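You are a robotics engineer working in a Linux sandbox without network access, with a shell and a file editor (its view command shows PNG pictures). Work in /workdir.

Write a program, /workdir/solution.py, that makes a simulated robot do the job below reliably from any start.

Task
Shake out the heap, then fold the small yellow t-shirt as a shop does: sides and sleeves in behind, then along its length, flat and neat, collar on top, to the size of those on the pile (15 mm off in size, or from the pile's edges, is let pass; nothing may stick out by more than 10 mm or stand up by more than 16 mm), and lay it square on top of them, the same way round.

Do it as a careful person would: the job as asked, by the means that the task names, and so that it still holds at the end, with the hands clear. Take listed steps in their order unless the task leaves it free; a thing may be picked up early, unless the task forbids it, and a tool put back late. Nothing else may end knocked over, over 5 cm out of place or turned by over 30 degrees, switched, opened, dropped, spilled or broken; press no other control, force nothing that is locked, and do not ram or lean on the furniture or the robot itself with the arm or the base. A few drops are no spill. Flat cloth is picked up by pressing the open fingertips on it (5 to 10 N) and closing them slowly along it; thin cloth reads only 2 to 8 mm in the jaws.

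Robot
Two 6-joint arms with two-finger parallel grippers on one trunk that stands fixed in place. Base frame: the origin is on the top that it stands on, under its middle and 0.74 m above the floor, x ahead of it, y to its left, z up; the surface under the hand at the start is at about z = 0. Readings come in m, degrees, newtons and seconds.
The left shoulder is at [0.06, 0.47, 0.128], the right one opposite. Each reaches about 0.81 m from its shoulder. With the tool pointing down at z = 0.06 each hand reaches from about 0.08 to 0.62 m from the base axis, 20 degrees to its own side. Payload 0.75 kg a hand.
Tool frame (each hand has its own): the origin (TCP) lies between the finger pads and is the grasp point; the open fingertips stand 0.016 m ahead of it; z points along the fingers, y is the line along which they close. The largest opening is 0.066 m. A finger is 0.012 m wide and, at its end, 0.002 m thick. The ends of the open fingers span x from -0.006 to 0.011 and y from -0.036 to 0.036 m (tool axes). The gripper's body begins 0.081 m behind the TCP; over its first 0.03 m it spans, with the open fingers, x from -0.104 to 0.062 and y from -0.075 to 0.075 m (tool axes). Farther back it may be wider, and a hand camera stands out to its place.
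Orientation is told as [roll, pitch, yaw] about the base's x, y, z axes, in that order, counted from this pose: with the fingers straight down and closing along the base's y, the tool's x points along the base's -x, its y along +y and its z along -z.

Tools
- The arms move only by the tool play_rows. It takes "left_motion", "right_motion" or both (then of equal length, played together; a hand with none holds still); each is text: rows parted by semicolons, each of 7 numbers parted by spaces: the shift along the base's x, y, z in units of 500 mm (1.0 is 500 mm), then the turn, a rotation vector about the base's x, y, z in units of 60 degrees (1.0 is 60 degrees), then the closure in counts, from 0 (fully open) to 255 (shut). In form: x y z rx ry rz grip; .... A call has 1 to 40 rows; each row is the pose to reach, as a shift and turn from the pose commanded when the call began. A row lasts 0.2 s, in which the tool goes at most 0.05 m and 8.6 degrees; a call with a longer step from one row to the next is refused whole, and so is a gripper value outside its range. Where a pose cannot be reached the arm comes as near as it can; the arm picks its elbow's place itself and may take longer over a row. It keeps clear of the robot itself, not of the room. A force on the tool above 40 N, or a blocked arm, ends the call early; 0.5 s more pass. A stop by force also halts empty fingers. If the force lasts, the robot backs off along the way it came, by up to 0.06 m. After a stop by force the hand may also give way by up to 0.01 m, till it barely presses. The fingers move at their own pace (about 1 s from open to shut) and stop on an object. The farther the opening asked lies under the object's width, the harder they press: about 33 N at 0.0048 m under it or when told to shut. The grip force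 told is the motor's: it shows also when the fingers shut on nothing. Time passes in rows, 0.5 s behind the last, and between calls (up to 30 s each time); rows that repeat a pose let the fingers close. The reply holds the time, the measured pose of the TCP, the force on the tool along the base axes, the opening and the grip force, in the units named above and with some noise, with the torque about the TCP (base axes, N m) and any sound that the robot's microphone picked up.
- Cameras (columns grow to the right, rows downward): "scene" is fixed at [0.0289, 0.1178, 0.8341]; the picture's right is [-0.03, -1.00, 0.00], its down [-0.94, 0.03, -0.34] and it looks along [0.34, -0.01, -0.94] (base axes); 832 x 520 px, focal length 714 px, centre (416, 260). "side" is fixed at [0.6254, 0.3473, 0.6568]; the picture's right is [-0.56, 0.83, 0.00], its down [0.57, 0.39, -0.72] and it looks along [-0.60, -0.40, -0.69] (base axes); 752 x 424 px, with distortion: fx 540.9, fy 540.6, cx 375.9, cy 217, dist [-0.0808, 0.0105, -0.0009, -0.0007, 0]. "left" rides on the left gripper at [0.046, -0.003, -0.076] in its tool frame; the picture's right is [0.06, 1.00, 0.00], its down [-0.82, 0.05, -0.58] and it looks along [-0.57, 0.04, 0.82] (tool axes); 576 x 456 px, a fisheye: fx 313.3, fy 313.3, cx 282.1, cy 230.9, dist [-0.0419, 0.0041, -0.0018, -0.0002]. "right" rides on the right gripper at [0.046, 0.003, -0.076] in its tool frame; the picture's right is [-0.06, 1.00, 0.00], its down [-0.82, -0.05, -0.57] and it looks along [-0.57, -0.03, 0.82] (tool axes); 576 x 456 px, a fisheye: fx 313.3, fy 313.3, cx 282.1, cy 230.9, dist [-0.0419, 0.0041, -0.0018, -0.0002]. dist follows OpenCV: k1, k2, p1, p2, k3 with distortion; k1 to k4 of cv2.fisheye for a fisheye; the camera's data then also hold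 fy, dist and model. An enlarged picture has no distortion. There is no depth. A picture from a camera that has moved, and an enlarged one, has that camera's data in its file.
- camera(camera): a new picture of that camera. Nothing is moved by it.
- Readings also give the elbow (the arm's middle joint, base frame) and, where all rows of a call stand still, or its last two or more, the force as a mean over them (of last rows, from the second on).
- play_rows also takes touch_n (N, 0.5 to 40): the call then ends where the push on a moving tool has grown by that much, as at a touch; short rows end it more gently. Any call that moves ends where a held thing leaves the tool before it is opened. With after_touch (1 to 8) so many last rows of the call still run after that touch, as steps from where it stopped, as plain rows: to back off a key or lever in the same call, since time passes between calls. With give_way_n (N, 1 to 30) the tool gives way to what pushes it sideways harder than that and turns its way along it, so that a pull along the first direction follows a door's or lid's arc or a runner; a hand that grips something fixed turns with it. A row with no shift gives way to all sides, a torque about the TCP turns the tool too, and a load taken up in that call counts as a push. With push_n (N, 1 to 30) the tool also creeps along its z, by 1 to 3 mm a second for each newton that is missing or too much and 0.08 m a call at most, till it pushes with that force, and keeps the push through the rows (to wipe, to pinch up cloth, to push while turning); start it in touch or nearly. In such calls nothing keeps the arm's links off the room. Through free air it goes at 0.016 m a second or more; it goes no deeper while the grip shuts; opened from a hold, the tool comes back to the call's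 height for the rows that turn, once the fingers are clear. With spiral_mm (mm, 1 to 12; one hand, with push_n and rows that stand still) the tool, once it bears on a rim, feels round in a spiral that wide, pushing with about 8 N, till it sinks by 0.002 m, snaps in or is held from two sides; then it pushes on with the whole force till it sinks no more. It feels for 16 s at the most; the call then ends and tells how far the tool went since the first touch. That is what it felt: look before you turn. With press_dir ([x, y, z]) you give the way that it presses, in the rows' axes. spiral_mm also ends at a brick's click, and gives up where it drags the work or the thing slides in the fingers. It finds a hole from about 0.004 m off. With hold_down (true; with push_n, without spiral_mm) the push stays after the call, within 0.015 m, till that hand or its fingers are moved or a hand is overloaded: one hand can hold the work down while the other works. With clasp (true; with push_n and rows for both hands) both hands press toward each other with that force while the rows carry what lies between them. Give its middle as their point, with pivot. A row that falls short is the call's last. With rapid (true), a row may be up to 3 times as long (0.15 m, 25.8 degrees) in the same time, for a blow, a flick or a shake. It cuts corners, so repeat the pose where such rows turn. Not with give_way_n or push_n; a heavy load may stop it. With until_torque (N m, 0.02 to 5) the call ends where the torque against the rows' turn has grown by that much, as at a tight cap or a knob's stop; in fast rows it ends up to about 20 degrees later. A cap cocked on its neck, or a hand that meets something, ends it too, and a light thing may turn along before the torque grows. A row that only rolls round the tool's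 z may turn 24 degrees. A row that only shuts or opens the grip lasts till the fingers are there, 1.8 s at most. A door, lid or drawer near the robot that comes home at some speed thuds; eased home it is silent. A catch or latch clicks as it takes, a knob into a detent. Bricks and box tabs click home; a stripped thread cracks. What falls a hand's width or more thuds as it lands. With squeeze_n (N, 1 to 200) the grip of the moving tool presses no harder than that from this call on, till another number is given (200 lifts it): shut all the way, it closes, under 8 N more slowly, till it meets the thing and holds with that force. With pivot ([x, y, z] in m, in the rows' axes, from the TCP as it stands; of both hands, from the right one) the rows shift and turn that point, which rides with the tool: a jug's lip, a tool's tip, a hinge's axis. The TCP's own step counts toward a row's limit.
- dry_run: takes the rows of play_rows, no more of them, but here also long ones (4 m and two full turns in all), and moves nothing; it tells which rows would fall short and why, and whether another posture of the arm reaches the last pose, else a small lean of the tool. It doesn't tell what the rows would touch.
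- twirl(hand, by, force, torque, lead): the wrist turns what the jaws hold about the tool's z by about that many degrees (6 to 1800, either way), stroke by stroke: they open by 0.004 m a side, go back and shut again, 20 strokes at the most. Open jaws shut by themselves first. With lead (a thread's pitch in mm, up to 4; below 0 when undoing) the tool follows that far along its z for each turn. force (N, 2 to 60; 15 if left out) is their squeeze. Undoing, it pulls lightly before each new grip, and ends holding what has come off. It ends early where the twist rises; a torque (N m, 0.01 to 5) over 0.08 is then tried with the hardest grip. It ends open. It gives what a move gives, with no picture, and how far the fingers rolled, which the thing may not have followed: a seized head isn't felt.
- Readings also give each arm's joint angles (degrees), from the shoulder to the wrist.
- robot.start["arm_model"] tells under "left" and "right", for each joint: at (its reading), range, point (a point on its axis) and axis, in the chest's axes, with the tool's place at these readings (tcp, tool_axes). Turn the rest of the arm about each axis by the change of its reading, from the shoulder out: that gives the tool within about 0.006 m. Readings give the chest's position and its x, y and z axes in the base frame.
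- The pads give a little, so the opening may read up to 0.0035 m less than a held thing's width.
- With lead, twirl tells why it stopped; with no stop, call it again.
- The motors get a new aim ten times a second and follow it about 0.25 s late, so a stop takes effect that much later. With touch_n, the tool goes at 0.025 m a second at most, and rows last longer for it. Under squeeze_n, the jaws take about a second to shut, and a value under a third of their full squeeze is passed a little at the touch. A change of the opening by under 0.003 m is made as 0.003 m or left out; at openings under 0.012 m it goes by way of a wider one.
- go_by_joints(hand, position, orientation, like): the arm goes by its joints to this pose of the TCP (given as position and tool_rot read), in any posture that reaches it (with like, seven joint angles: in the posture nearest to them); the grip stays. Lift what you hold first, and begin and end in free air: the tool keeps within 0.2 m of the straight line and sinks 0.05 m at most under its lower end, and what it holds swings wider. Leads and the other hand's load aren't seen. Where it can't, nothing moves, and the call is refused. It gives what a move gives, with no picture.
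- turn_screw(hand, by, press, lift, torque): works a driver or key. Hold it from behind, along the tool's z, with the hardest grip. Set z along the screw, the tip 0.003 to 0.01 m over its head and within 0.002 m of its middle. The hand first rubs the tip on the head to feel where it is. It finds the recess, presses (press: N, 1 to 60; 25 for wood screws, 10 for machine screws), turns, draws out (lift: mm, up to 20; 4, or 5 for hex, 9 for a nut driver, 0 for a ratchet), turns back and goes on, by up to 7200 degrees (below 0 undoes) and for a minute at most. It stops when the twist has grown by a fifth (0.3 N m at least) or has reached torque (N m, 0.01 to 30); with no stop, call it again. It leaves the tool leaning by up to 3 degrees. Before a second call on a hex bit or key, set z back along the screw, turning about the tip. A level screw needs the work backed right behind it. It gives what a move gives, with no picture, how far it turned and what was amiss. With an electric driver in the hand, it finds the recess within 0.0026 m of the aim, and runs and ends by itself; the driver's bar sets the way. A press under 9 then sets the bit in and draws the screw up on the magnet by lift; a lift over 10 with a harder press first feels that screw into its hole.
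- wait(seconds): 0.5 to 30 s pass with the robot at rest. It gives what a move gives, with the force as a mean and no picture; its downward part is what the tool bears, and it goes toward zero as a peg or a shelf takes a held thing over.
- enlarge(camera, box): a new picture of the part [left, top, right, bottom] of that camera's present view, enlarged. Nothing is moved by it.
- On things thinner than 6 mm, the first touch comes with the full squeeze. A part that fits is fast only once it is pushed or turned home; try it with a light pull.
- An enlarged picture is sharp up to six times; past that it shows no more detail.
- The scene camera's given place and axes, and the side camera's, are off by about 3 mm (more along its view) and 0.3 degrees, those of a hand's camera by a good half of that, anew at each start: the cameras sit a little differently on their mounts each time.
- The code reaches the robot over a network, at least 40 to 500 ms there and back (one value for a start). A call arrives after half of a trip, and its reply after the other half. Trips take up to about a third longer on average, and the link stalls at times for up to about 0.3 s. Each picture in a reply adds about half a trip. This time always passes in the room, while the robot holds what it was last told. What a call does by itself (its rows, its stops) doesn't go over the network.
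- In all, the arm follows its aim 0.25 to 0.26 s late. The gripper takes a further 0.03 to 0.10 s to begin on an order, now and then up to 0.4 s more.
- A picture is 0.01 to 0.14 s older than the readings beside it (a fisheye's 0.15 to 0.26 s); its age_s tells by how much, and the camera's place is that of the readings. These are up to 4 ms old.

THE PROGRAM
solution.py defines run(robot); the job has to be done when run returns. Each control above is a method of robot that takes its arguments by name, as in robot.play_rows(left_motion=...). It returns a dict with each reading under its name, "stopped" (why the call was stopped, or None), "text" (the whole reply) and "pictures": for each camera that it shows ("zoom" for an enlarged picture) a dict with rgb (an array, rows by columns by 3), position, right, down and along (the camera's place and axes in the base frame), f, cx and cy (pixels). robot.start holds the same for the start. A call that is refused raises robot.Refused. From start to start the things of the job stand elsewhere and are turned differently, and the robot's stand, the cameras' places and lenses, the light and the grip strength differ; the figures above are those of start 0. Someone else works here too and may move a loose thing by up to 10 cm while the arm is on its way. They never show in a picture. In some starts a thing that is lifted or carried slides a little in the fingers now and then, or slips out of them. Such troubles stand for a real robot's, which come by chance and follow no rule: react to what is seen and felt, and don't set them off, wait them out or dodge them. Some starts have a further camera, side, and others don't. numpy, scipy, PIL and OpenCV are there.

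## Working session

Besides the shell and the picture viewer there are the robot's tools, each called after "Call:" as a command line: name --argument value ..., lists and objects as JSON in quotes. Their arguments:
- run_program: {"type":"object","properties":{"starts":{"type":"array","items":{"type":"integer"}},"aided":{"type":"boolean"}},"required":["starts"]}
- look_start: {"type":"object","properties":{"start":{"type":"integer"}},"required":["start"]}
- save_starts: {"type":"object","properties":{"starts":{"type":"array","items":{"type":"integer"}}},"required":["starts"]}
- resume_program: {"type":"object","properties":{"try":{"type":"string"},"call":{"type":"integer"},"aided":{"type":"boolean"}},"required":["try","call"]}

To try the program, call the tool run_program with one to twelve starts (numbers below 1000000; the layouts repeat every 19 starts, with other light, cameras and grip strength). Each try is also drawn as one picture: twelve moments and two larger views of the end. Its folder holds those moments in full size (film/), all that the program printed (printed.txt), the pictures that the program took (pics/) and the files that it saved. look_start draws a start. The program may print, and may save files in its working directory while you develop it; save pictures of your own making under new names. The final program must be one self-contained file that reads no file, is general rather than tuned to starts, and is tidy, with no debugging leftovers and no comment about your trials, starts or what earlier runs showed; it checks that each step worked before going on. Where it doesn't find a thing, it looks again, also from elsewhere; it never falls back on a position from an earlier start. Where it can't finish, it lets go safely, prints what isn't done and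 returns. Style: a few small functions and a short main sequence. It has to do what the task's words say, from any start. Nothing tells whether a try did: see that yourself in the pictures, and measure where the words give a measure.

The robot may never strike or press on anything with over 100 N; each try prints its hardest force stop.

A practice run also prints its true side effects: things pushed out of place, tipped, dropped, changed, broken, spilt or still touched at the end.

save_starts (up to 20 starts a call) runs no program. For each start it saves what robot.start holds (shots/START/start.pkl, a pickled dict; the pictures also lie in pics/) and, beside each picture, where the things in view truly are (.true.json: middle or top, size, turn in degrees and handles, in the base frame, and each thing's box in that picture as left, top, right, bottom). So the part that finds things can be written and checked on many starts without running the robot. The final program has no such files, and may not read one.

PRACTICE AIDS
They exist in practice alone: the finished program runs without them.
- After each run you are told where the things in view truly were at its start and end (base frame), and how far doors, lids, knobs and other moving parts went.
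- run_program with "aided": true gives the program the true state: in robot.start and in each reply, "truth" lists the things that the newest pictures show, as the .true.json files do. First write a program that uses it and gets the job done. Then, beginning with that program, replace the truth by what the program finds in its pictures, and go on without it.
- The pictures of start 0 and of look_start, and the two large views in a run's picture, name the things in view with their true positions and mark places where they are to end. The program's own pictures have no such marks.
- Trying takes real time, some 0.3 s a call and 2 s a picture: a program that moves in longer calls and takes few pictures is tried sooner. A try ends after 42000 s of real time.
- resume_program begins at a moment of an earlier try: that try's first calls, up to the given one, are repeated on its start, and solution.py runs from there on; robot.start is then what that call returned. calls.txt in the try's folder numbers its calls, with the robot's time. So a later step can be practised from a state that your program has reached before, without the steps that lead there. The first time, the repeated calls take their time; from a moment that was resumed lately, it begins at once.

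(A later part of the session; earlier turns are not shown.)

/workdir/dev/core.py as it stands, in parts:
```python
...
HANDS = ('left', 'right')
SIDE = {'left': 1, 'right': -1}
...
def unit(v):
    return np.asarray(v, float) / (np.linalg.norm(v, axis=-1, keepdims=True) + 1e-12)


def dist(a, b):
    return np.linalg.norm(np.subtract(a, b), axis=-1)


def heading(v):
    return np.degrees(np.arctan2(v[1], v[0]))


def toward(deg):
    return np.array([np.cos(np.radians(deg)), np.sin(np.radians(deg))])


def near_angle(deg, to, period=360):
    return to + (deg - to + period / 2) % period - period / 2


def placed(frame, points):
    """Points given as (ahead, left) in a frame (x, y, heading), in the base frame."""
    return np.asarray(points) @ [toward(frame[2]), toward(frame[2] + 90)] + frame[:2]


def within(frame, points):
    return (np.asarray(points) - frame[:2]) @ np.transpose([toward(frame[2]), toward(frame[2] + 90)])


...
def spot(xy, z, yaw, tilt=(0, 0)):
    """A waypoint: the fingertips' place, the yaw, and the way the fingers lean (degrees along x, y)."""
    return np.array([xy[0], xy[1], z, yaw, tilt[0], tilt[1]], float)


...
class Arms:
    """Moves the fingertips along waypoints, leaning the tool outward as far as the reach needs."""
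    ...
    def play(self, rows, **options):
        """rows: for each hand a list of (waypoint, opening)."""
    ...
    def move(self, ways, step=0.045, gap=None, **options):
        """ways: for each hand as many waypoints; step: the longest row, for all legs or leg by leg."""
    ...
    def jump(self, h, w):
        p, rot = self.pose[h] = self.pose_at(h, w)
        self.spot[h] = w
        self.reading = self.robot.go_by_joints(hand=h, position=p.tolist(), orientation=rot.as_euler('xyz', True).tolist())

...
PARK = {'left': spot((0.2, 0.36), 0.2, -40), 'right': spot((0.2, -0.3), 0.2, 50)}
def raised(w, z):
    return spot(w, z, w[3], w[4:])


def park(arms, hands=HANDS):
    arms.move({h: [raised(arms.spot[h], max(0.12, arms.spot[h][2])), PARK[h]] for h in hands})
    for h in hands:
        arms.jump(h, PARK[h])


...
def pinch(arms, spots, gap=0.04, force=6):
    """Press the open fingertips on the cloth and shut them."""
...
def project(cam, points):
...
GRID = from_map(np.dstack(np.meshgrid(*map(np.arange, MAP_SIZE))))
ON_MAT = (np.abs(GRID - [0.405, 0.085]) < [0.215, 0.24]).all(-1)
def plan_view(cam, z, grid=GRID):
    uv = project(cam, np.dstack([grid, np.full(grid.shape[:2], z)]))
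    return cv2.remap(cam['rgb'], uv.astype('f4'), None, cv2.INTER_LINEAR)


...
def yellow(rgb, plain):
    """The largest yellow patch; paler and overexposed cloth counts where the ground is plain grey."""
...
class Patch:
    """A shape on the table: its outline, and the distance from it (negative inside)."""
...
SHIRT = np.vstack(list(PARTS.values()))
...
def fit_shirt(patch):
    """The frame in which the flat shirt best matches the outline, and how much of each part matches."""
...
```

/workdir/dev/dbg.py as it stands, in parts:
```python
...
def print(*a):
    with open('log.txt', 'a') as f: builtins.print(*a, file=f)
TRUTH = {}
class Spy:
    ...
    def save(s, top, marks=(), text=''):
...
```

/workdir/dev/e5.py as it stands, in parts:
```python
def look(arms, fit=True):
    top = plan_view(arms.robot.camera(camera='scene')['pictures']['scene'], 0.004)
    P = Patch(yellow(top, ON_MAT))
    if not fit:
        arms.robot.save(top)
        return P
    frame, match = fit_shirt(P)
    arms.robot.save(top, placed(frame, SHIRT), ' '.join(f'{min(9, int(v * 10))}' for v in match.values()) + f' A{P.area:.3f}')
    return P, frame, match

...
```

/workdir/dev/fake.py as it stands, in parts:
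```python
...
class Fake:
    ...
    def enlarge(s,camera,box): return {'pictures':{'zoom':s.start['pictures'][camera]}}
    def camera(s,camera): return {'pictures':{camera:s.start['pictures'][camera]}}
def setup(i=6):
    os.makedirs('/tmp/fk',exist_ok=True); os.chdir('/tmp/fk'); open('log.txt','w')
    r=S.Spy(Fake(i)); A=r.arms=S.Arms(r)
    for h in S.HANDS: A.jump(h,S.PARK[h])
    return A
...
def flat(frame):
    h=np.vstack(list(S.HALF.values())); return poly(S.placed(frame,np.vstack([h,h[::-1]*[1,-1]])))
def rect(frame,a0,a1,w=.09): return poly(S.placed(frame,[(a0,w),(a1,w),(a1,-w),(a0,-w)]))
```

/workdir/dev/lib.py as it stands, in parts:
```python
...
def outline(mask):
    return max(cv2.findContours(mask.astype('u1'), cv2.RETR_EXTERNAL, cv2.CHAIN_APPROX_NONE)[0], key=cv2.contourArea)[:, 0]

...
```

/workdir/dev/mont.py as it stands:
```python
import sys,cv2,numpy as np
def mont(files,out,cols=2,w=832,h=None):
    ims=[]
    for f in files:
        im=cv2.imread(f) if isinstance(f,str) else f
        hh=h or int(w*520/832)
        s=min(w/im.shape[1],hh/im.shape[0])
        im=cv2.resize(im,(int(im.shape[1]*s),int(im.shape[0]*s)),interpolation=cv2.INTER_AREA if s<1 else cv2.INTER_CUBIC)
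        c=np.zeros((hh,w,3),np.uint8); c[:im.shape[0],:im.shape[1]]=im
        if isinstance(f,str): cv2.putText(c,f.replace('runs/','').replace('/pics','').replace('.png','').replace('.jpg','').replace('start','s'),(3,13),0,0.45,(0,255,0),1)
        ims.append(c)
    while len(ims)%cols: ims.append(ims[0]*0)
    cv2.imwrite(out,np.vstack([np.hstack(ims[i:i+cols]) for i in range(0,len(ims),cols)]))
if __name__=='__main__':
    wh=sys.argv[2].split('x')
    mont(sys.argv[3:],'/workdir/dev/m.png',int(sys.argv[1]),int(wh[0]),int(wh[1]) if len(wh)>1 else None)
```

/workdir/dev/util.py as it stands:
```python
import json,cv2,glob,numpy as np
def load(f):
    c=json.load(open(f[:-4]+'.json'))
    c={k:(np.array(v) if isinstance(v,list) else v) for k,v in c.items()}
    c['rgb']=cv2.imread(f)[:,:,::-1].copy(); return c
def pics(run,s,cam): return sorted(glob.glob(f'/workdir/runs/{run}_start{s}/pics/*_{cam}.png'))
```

View /workdir/dev/m.png

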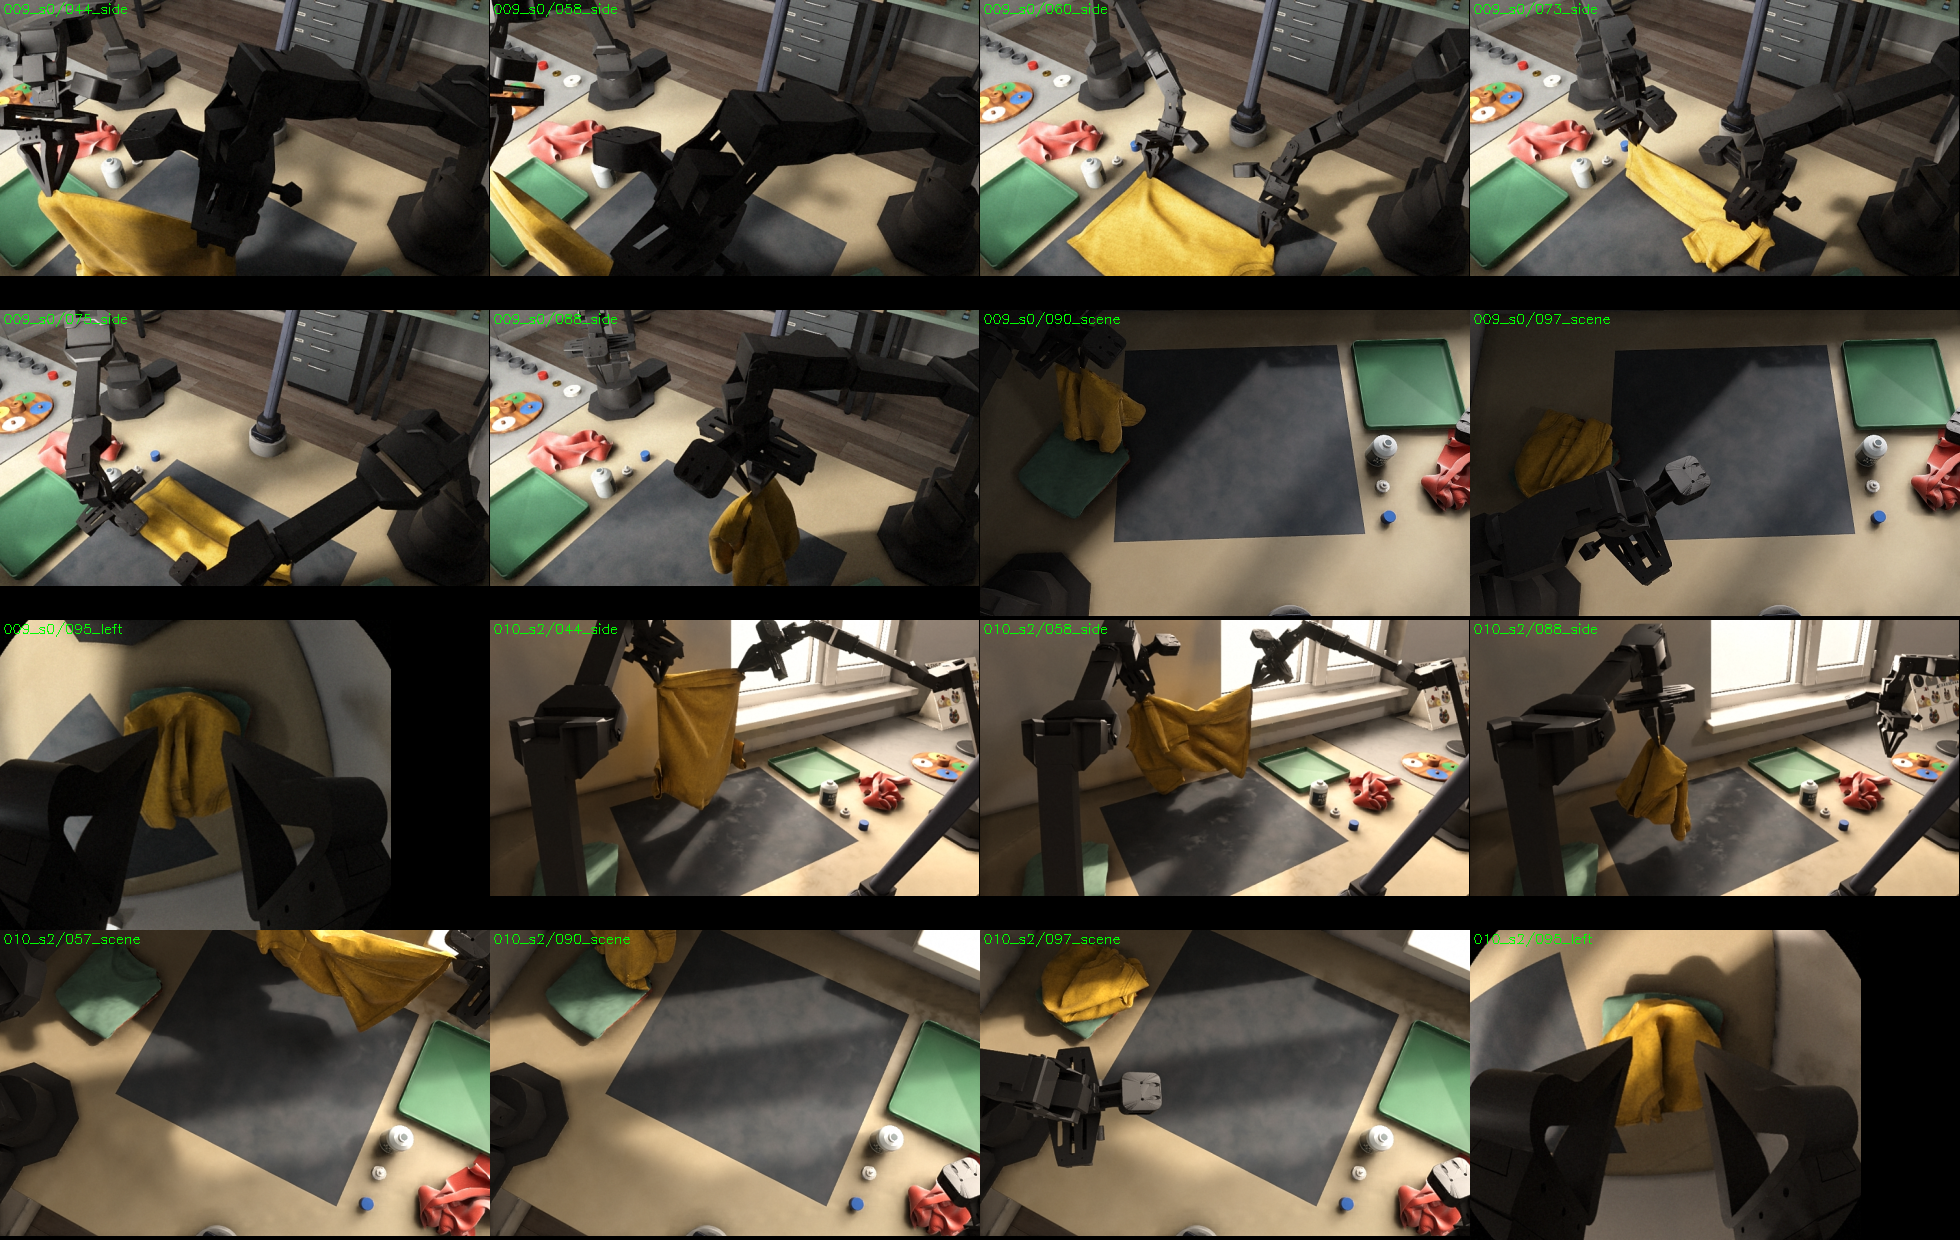

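```bash
cd /workdir && cat > /tmp/w.py <<'E'
import sys,pickle; sys.path.insert(0,'dev')
from core import *
from util import *
from mont import mont
G=np.array([1.0,.9])-np.dstack(np.meshgrid(np.arange(600),np.arange(600)))[...,::-1]*.002
cams=[load('runs/009_start0/pics/095_left.png'),load('runs/010_start2/pics/095_left.png'),load('runs/010_start2/pics/088_side.png'),load('runs/010_start2/pics/090_scene.png')]
s=pickle.load(open('shots/6/start.pkl','rb'))['pictures']; cams+=[s['side'],s['left']]
ims=[]
for c in cams:
    im=(255*(plan_view(c,0,G)/255)**.7).astype('u1')[:,:,::-1].copy()
    for y in np.arange(0,.9,.1): u=int((.9-y)/.002); cv2.line(im,(u,0),(u,600),(0,255,0),1); cv2.putText(im,f'{y:.1f}',(u,590),0,.45,(0,0,255),1)
    for x in np.arange(0,1,.2): v=int((1-x)/.002); cv2.line(im,(0,v),(600,v),(0,255,0),1); cv2.putText(im,f'{x:.1f}',(560,v),0,.45,(0,0,255),1)
    ims.append(im)
mont(ims,'dev/m.png',3,480,480)
E
python /tmp/w.py; grep -n "" runs/009_start0/calls.txt | sed -n '60,68p'
```

```text
60:60 150.1 s play_rows
61:61 152.9 s play_rows
62:62 153.7 s go_by_joints
63:63 154.5 s go_by_joints
64:64 154.5 s camera
65:65 157.9 s play_rows
66:66 161.0 s play_rows
67:67 164.2 s play_rows
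68:68 164.3 s camera
```

View /workdir/dev/m.png

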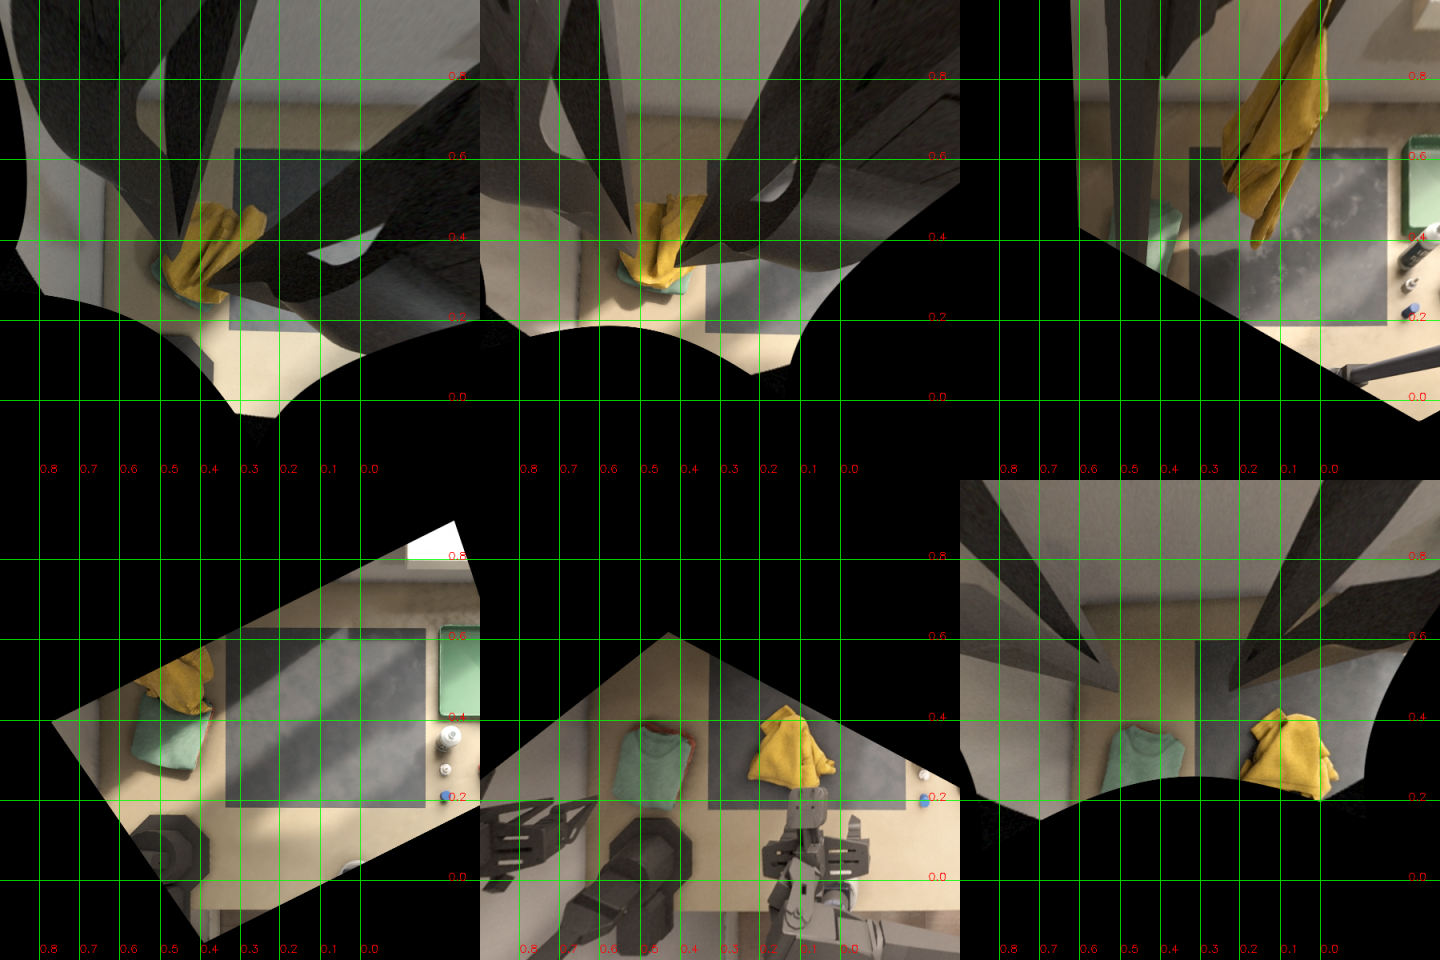

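```bash
cd /workdir
cat > dev/e6.py <<'E'

def look(arms, fit=True):
    top = plan_view(arms.robot.camera(camera='scene')['pictures']['scene'], 0.004)
    P = Patch(yellow(top, ON_MAT))
    if not fit:
        arms.robot.save(top)
        return P
    frame, match = fit_shirt(P)
    arms.robot.save(top, placed(frame, SHIRT), ' '.join(f'{min(9, int(v * 10))}' for v in match.values()) + f' A{P.area:.3f}')
    return P, frame, match

def snap(arms, *cams):
    for c in cams:
        try:
            if c == 'side':
                p = np.mean([arms.spot[h][:3] for h in HANDS if arms.gap[h] == 0] or [[*TRUTH['shirt']['centre'][:2], 0.1]], 0) * [1, 1, 0.5]
                if 'side' not in TRUTH: TRUTH['side'] = arms.robot.camera(camera=c)['pictures'][c]
                uv = np.clip(project(TRUTH['side'], p), [150, 94], [602, 330])
                arms.robot.enlarge(camera=c, box=[int(v) for v in (*(uv - [150, 94]), *(uv + [150, 94]))])
            else:
                arms.robot.camera(camera=c)
        except arms.robot.Refused: pass

class Line:
    """Both hands side by side, facing across the line between them."""
    def __init__(self, left, right, inward=0):
        self.middle, self.span, self.inward = (left + right) / 2, dist(left, right), inward
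        self.facing = near_angle(heading(left - right) - 90, 0)

    def at(self, ahead, z, tilt=0, stretch=0.006):
        way = toward(self.facing)
        out = {h: toward(self.facing + 90 * SIDE[h]) for h in HANDS}
        return {h: spot(self.middle + ahead * way + (self.span + stretch) / 2 * out[h], z, self.facing - 90 * SIDE[h],
                        tilt * way - self.inward * out[h]) for h in HANDS}

    def moved(self, middle, facing):
        return Line(*placed(np.array([*middle, facing]), [(0, self.span / 2), (0, -self.span / 2)]), self.inward)

def move_pairs(arms, pairs, **options):
    arms.move({h: [p[h] for p in pairs] for h in HANDS}, **options)

FLAT = np.array([0.475, 0.2, 46])

def lift_hem(arms, P):
    held = Line(*(P.outline[np.argmax(P.outline @ [-1, s])] + [0.024, -s * 0.018] for s in (1, -1)))
    pinch(arms, held.at(0, 0, stretch=0), gap=0.034)
    end = held.moved(placed(FLAT, (-0.361, 0)), FLAT[2])
    half = held.moved((0.35, 0.07), 15)
    move_pairs(arms, [half.at(0, 0.19), half.at(0.12, 0.315), end.at(0.3, 0.315)], step=0.04)
    snap(arms, 'side')
    move_pairs(arms, [end.at(0.19, 0.21), end.at(0.05, 0.055), end.at(0, 0.006)], step=[0.04, 0.04, 0.025])
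    arms.play({h: [(arms.spot[h], 0.05)] for h in HANDS})
    park(arms)

def fold_under(arms, held, end, way, depth, gap, z=0.008):
    pinch(arms, held.at(0, 0, stretch=0), gap=gap)
    move_pairs(arms, [held.at(-way * 0.4 * depth, 0.5 * depth), held.at(-way * 0.8 * depth, depth), end.at(-way * depth, depth + 0.01), end.at(-way * depth, depth + 0.01)], step=0.03)
    snap(arms, 'side')
    move_pairs(arms, [end.at(-way * 0.8 * depth, 0.8 * depth), end.at(-way * 0.06, z + 0.04, -way * 10), end.at(-way * 0.015, z, -way * 15)], step=0.02)
    snap(arms, 'side')
    arms.play({h: [(arms.spot[h], 0.022)] for h in HANDS})
    move_pairs(arms, [end.at(way * 0.02, z + 0.008, -way * 15)], step=0.015)
    park(arms)

def fold_side(arms, P, frame, s, u):
    q = within(frame, GRID[P.field < 0])
    q = q[abs(q[:, 1] - u) < 0.003, 0]
    line = Line(*placed(frame, [(q.max() - 0.025, u), (q.min() + 0.022, u)]))
    fold_under(arms, line, line, -s, 0.155, 0.034)

def edge_frame(P, frame, s):
    q = within(frame, P.outline)
    q = q[(abs(q[:, 0] + 0.21) < 0.15) & (s * q[:, 1] > 0.03)]
    k = np.polyfit(q[:, 0], q[:, 1], 1)
    return np.array([*placed(frame, (0, k[1] - s * 0.09)), frame[2] + np.degrees(np.arctan(k[0]))])

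def box(P, angle):
    c, size, a = cv2.minAreaRect((P.outline * 1000).astype('f4'))
    frame = np.array([c[0] / 1000, c[1] / 1000, near_angle(a, angle, 90)])
    size = np.ptp(within(frame, P.outline), axis=0)
    print('   box', np.round(frame, 3), np.round(size, 3))
    return frame, size

def fold_length(arms, P, angle, to):
    frame, size = box(P, angle)
    a = size[0] / 2 - 0.2
    held = Line(*placed(frame, [(a, 0.07), (a, -0.07)]), 27)
    fold_under(arms, held, held.moved(np.array([0.35, 0.05]) - 0.1 * toward(to), to), -1, 0.185, 0.044, 0.014)

def tow(arms, P, angle, pile, height=0.085):
    h, lead = 'left', 0.1
    frame, size = box(P, angle)
    grab = np.array([0.0, size[1] / 2 - 0.024])
    pinch(arms, {h: spot(placed(frame, grab), 0, frame[2])}, gap=0.044)
    grab[1] -= 0.0
    ends = [placed(f, grab - [0, lead]) for f in (frame, pile)]
    from scipy.interpolate import CubicHermiteSpline
    curve = CubicHermiteSpline([0, 1], ends, [dist(*ends) * toward(f[2] + 90) for f in (frame, pile)])
    ts = np.linspace(0, 1, 13)[1:]
    way = [spot(curve(t) + lead * unit(curve(t, 1)), np.interp(t, [0, 0.3, 0.7, 1], [0.01, height, height, 0.05]), heading(curve(t, 1)) - 90) for t in ts]
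    for part in (way[:5], way[5:8], way[8:]):
        arms.move({h: part}, step=0.02)
        snap(arms, 'side')
    arms.move({h: [arms.spot[h]]}, gap=0.05)
    arms.move({h: [raised(arms.spot[h], 0.15), spot(placed(pile, (-0.08, 0)), 0.24, pile[2])]})
    snap(arms, 'left')
    arms.jump(h, spot((0.1, 0.22), 0.2, -60))
    snap(arms, 'side', 'scene')
    print('   END', TRUTH['shirt'])

def run(robot):
    robot = Spy(robot)
    arms = robot.arms = Arms(robot)
    for h in HANDS:
        arms.jump(h, PARK[h])
    try:
        lift_hem(arms, look(arms, False))
        P, frame, _ = look(arms)
        fold_side(arms, P, frame, 1, 0.088)
        P = look(arms, False)
        frame = edge_frame(P, frame, 1)
        fold_side(arms, P, frame, -1, -0.086)
        t = TRUTH['pile']
        pile = np.array([*t['centre'][:2], t['yaw'] + 90])
        fold_length(arms, look(arms, False), frame[2], 0)
        tow(arms, look(arms, False), 0, pile)
    except Mishap as e:
        print('   MISHAP', e)
E
cat dev/core.py dev/dbg.py dev/e6.py > solution.py
cat > /tmp/f.py <<'E'
import sys,time; sys.path.insert(0,'/workdir/dev')
from fake import *
A=setup(0); a=np.array; S.TRUTH['shirt']={'centre':[.3,.4,0]}
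S.lift_hem(A,rect(a([.55,.075,0]),0,-.275,.145))
S.fold_side(A,flat(S.FLAT),S.FLAT,1,.088)
print(S.edge_frame(rect(S.FLAT,0,-.385),S.FLAT+[0,.005,2],1))
S.fold_side(A,flat(S.FLAT),S.FLAT,-1,-.088)
S.fold_length(A,rect(S.FLAT,0,-.385),46,0)
S.tow(A,rect(a([.35,.05,0]),-.1,.1),0,a([.373,.451,-13]))
E
START=0 python /tmp/f.py; sed 's/ e\[[^]]*\] F\[[^]]*\]//g' /tmp/fk/log.txt | grep -E "\{|box|END|tow"
```

```text
[ 0.47771785  0.20255284 45.93586712]
   box [ 0.342  0.062 46.042] [0.386 0.181]
   box [0.35 0.05 0.  ] [0.199 0.18 ]
#46 76.8s/1 tow/pinch | l [350,116,3] w44.0 
#47 78.1s/1 <module>/tow/pinch | l [350,116,3] w3.0 
#48 81.0s/1 <module>/tow | l [345,284,85] w3.0 
#50 82.9s/1 <module>/tow | l [353,385,85] w3.0 
#52 85.2s/1 <module>/tow | l [388,515,50] w3.0 
#54 86.1s/1 <module>/tow | l [388,515,50] w50.0 
#55 88.2s/1 <module>/tow | l [295,469,240] w50.0 
#57 88.2s/1 <module>/tow/jump | l [100,220,200] w50.0 
   END {'centre': [0.3, 0.4, 0]}
```

Call:
resume_program --try "008_start2" --call 24 --aided true

```text
start 2: the program ran to its end; ended at 186 s after 64 calls; force stops 0; side effects: none; picture: runs/011_start2/film.png
truly, at the start (base frame, m): small yellow t-shirt middle [0.345, 0.106, 0.023], its own corners (two of the hem, then the upper outer ends) [[0.421, 0.055, 0.002], [0.414, 0.147, 0.014], [0.37, 0.206, 0.01], [0.296, 0.01, 0.001]], the middle of its top edge [0.294, 0.205, 0.013], 24% lying open; folded green t-shirt middle [0.373, 0.451, 0.03], turned -103.0 degrees; lens fluid bottle middle [0.345, -0.217, 0.037], turned -90.0 degrees; folded orange t-shirt middle [0.377, 0.454, 0.01], turned -105.0 degrees; white dropper nozzle middle [0.275, -0.217, 0.014], turned 90.0 degrees; blue dropper cap middle [0.21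, -0.217, 0.01], turned 90.0 degrees; green tray middle [0.515, -0.31, 0.011], turned -90.0 degrees; red cloth middle [0.301, -0.399, 0.017], its own corners [[0.217, -0.335, 0.01], [0.269, -0.381, 0.001], [0.283, -0.527, 0.001], [0.403, -0.385, 0.001]], 29% lying open
truly, at the end (base frame, m): small yellow t-shirt middle [0.358, 0.424, 0.034], its own corners (two of the hem, then the upper outer ends) [[0.439, 0.406, 0.016], [0.359, 0.339, 0.001], [0.367, 0.31, 0.001], [0.41, 0.449, 0.044]], the middle of its top edge [0.457, 0.444, 0.042], 32% lying open; blue dropper cap middle [0.21, -0.217, 0.01], turned 90.0 degrees; white dropper nozzle middle [0.275, -0.217, 0.014], turned 90.0 degrees; red cloth middle [0.301, -0.399, 0.017], its own corners [[0.217, -0.335, 0.01], [0.269, -0.381, 0.001], [0.283, -0.527, 0.001], [0.403, -0.385, 0.001]], 29% lying open; lens fluid bottle middle [0.345, -0.217, 0.037], turned -90.0 degrees; green tray middle [0.515, -0.31, 0.011], turned -90.0 degrees
```

```bash
cd /workdir; R=$(ls -d runs/* | tail -1); echo $R; grep -E "pinch|box|END|MISHAP|truth|tow|reach|stop" $R/log.txt | cut -c1-330; python dev/mont.py 5 390x300 $R/top0[1-9].jpg $R/pics/*zoom.png $(ls $R/pics/*_left.png | tail -1) $(ls $R/pics/*_scene.png | tail -1)
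```

```text
runs/011_start2
   truth [[0.264, 0.187, 0.002], [0.27, -0.087, 0.013], [0.54, -0.159, 0.015], [0.544, 0.267, 0.013]] neck [0.446, 0.055, 0.009] open 0.73 top 0.025
#4 71.2s/5 lift_hem/pinch | l [291,186,3] e[-2,0,2] F[1,0,3] w34.3 | r [295,-62,3] e[0,-2,-3] F[0,0,3] w34.3
#5 77.2s/55 lift_hem/pinch | l [291,186,3] e[-2,-1,0] F[-1,0,9] w5.1 | r [295,-62,3] e[2,0,-5] F[1,0,8] w2.0
   truth [[0.109, 0.024, 0.002], [0.307, -0.176, 0.011], [0.521, -0.02, 0.001], [0.277, 0.209, 0.001]] neck [0.462, 0.179, 0.002] open 0.9 top 0.035
#15 96.6s/156 fold_under/pinch | l [375,221,3] e[-1,1,0] F[1,0,4] w33.9 | r [166,7,3] e[0,-2,-3] F[0,2,3] w34.3
#16 102.6s/210 fold_side/fold_under/pinch | l [375,221,3] e[0,0,-1] F[0,1,9] w5.9 | r [166,7,3] e[3,-2,-6] F[-1,-4,8] w6.2
   truth [[0.146, -0.043, 0.002], [0.289, -0.168, 0.012], [0.515, -0.016, 0.004], [0.404, 0.113, 0.004]] neck [0.449, 0.195, 0.002] open 0.76 top 0.033
#27 121.8s/293 fold_under/pinch | l [492,120,3] e[0,1,-1] F[5,-4,11] w33.5 | r [263,-109,3] e[1,-2,-2] F[1,1,3] w33.9
#28 127.8s/346 fold_side/fold_under/pinch | l [492,120,3] e[-1,1,-1] F[-4,3,8] w5.1 | r [263,-109,3] e[2,-2,-4] F[1,-1,8] w4.3
   truth [[0.156, -0.035, 0.002], [0.213, -0.087, 0.001], [0.402, 0.126, 0.013], [0.386, 0.121, 0.008]] neck [0.467, 0.185, 0.002] open 0.54 top 0.029
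   box [ 0.33   0.073 41.787] [0.393 0.178]
#39 146.9s/443 fold_under/pinch | l [281,122,3] e[2,-2,2] F[0,1,10] w44.1 | r [374,18,3] e[1,-3,-6] F[2,1,2] w44.1
#40 152.9s/519 fold_length/fold_under/pinch | l [281,122,3] e[3,-2,1] F[-2,2,9] w4.3 | r [374,18,3] e[0,2,-9] F[-4,-6,8] w6.2
   truth [[0.421, 0.134, 0.006], [0.38, 0.01, 0.001], [0.415, -0.003, 0.001], [0.374, 0.051, 0.014]] neck [0.438, 0.054, 0.002] open 0.32 top 0.036
   box [0.355 0.042 5.356] [0.203 0.249]
#51 170.2s/657 tow/pinch | l [345,142,3] e[1,-1,3] F[0,0,12] w43.7
#52 172.1s/684 tow/pinch | l [345,142,3] e[-1,-3,3] F[0,-1,9] w3.5
#53 175.3s/730 tow | l [348,314,85] e[-2,-1,-6] F[6,-4,0] w3.5
#55 177.2s/753 tow | l [361,416,85] e[-3,-1,-4] F[6,-1,0] w3.5
#57 179.6s/798 tow | l [396,549,50] e[-6,-3,-2] F[-6,-2,0] w3.5
#59 181.1s/828 tow | l [396,549,50] e[-5,-2,-2] F[-3,-1,0] w49.9
#60 183.1s/847 tow | l [295,469,240] e[0,0,-3] F[1,0,-2] w49.9
#62 185.6s/850 <module>/tow/jump | l [100,220,200] e[0,1,-1] F[1,-1,4] w49.9
   END {'name': 'small yellow t-shirt', 'centre': [0.358, 0.424, 0.034], 'corners': [[0.265, 0.41, 0.029], [0.349, 0.286, 0.016], [0.479, 0.492, 0.048], [0.451, 0.562, 0.047]], 'top_z': 0.082, 'own_corners': [[0.439, 0.406, 0.016], [0.359, 0.339, 0.001], [0.367, 0.31, 0.001], [0.41, 0.449, 0.044]], 'lies_open': 0.32, 'neck': [0.
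```

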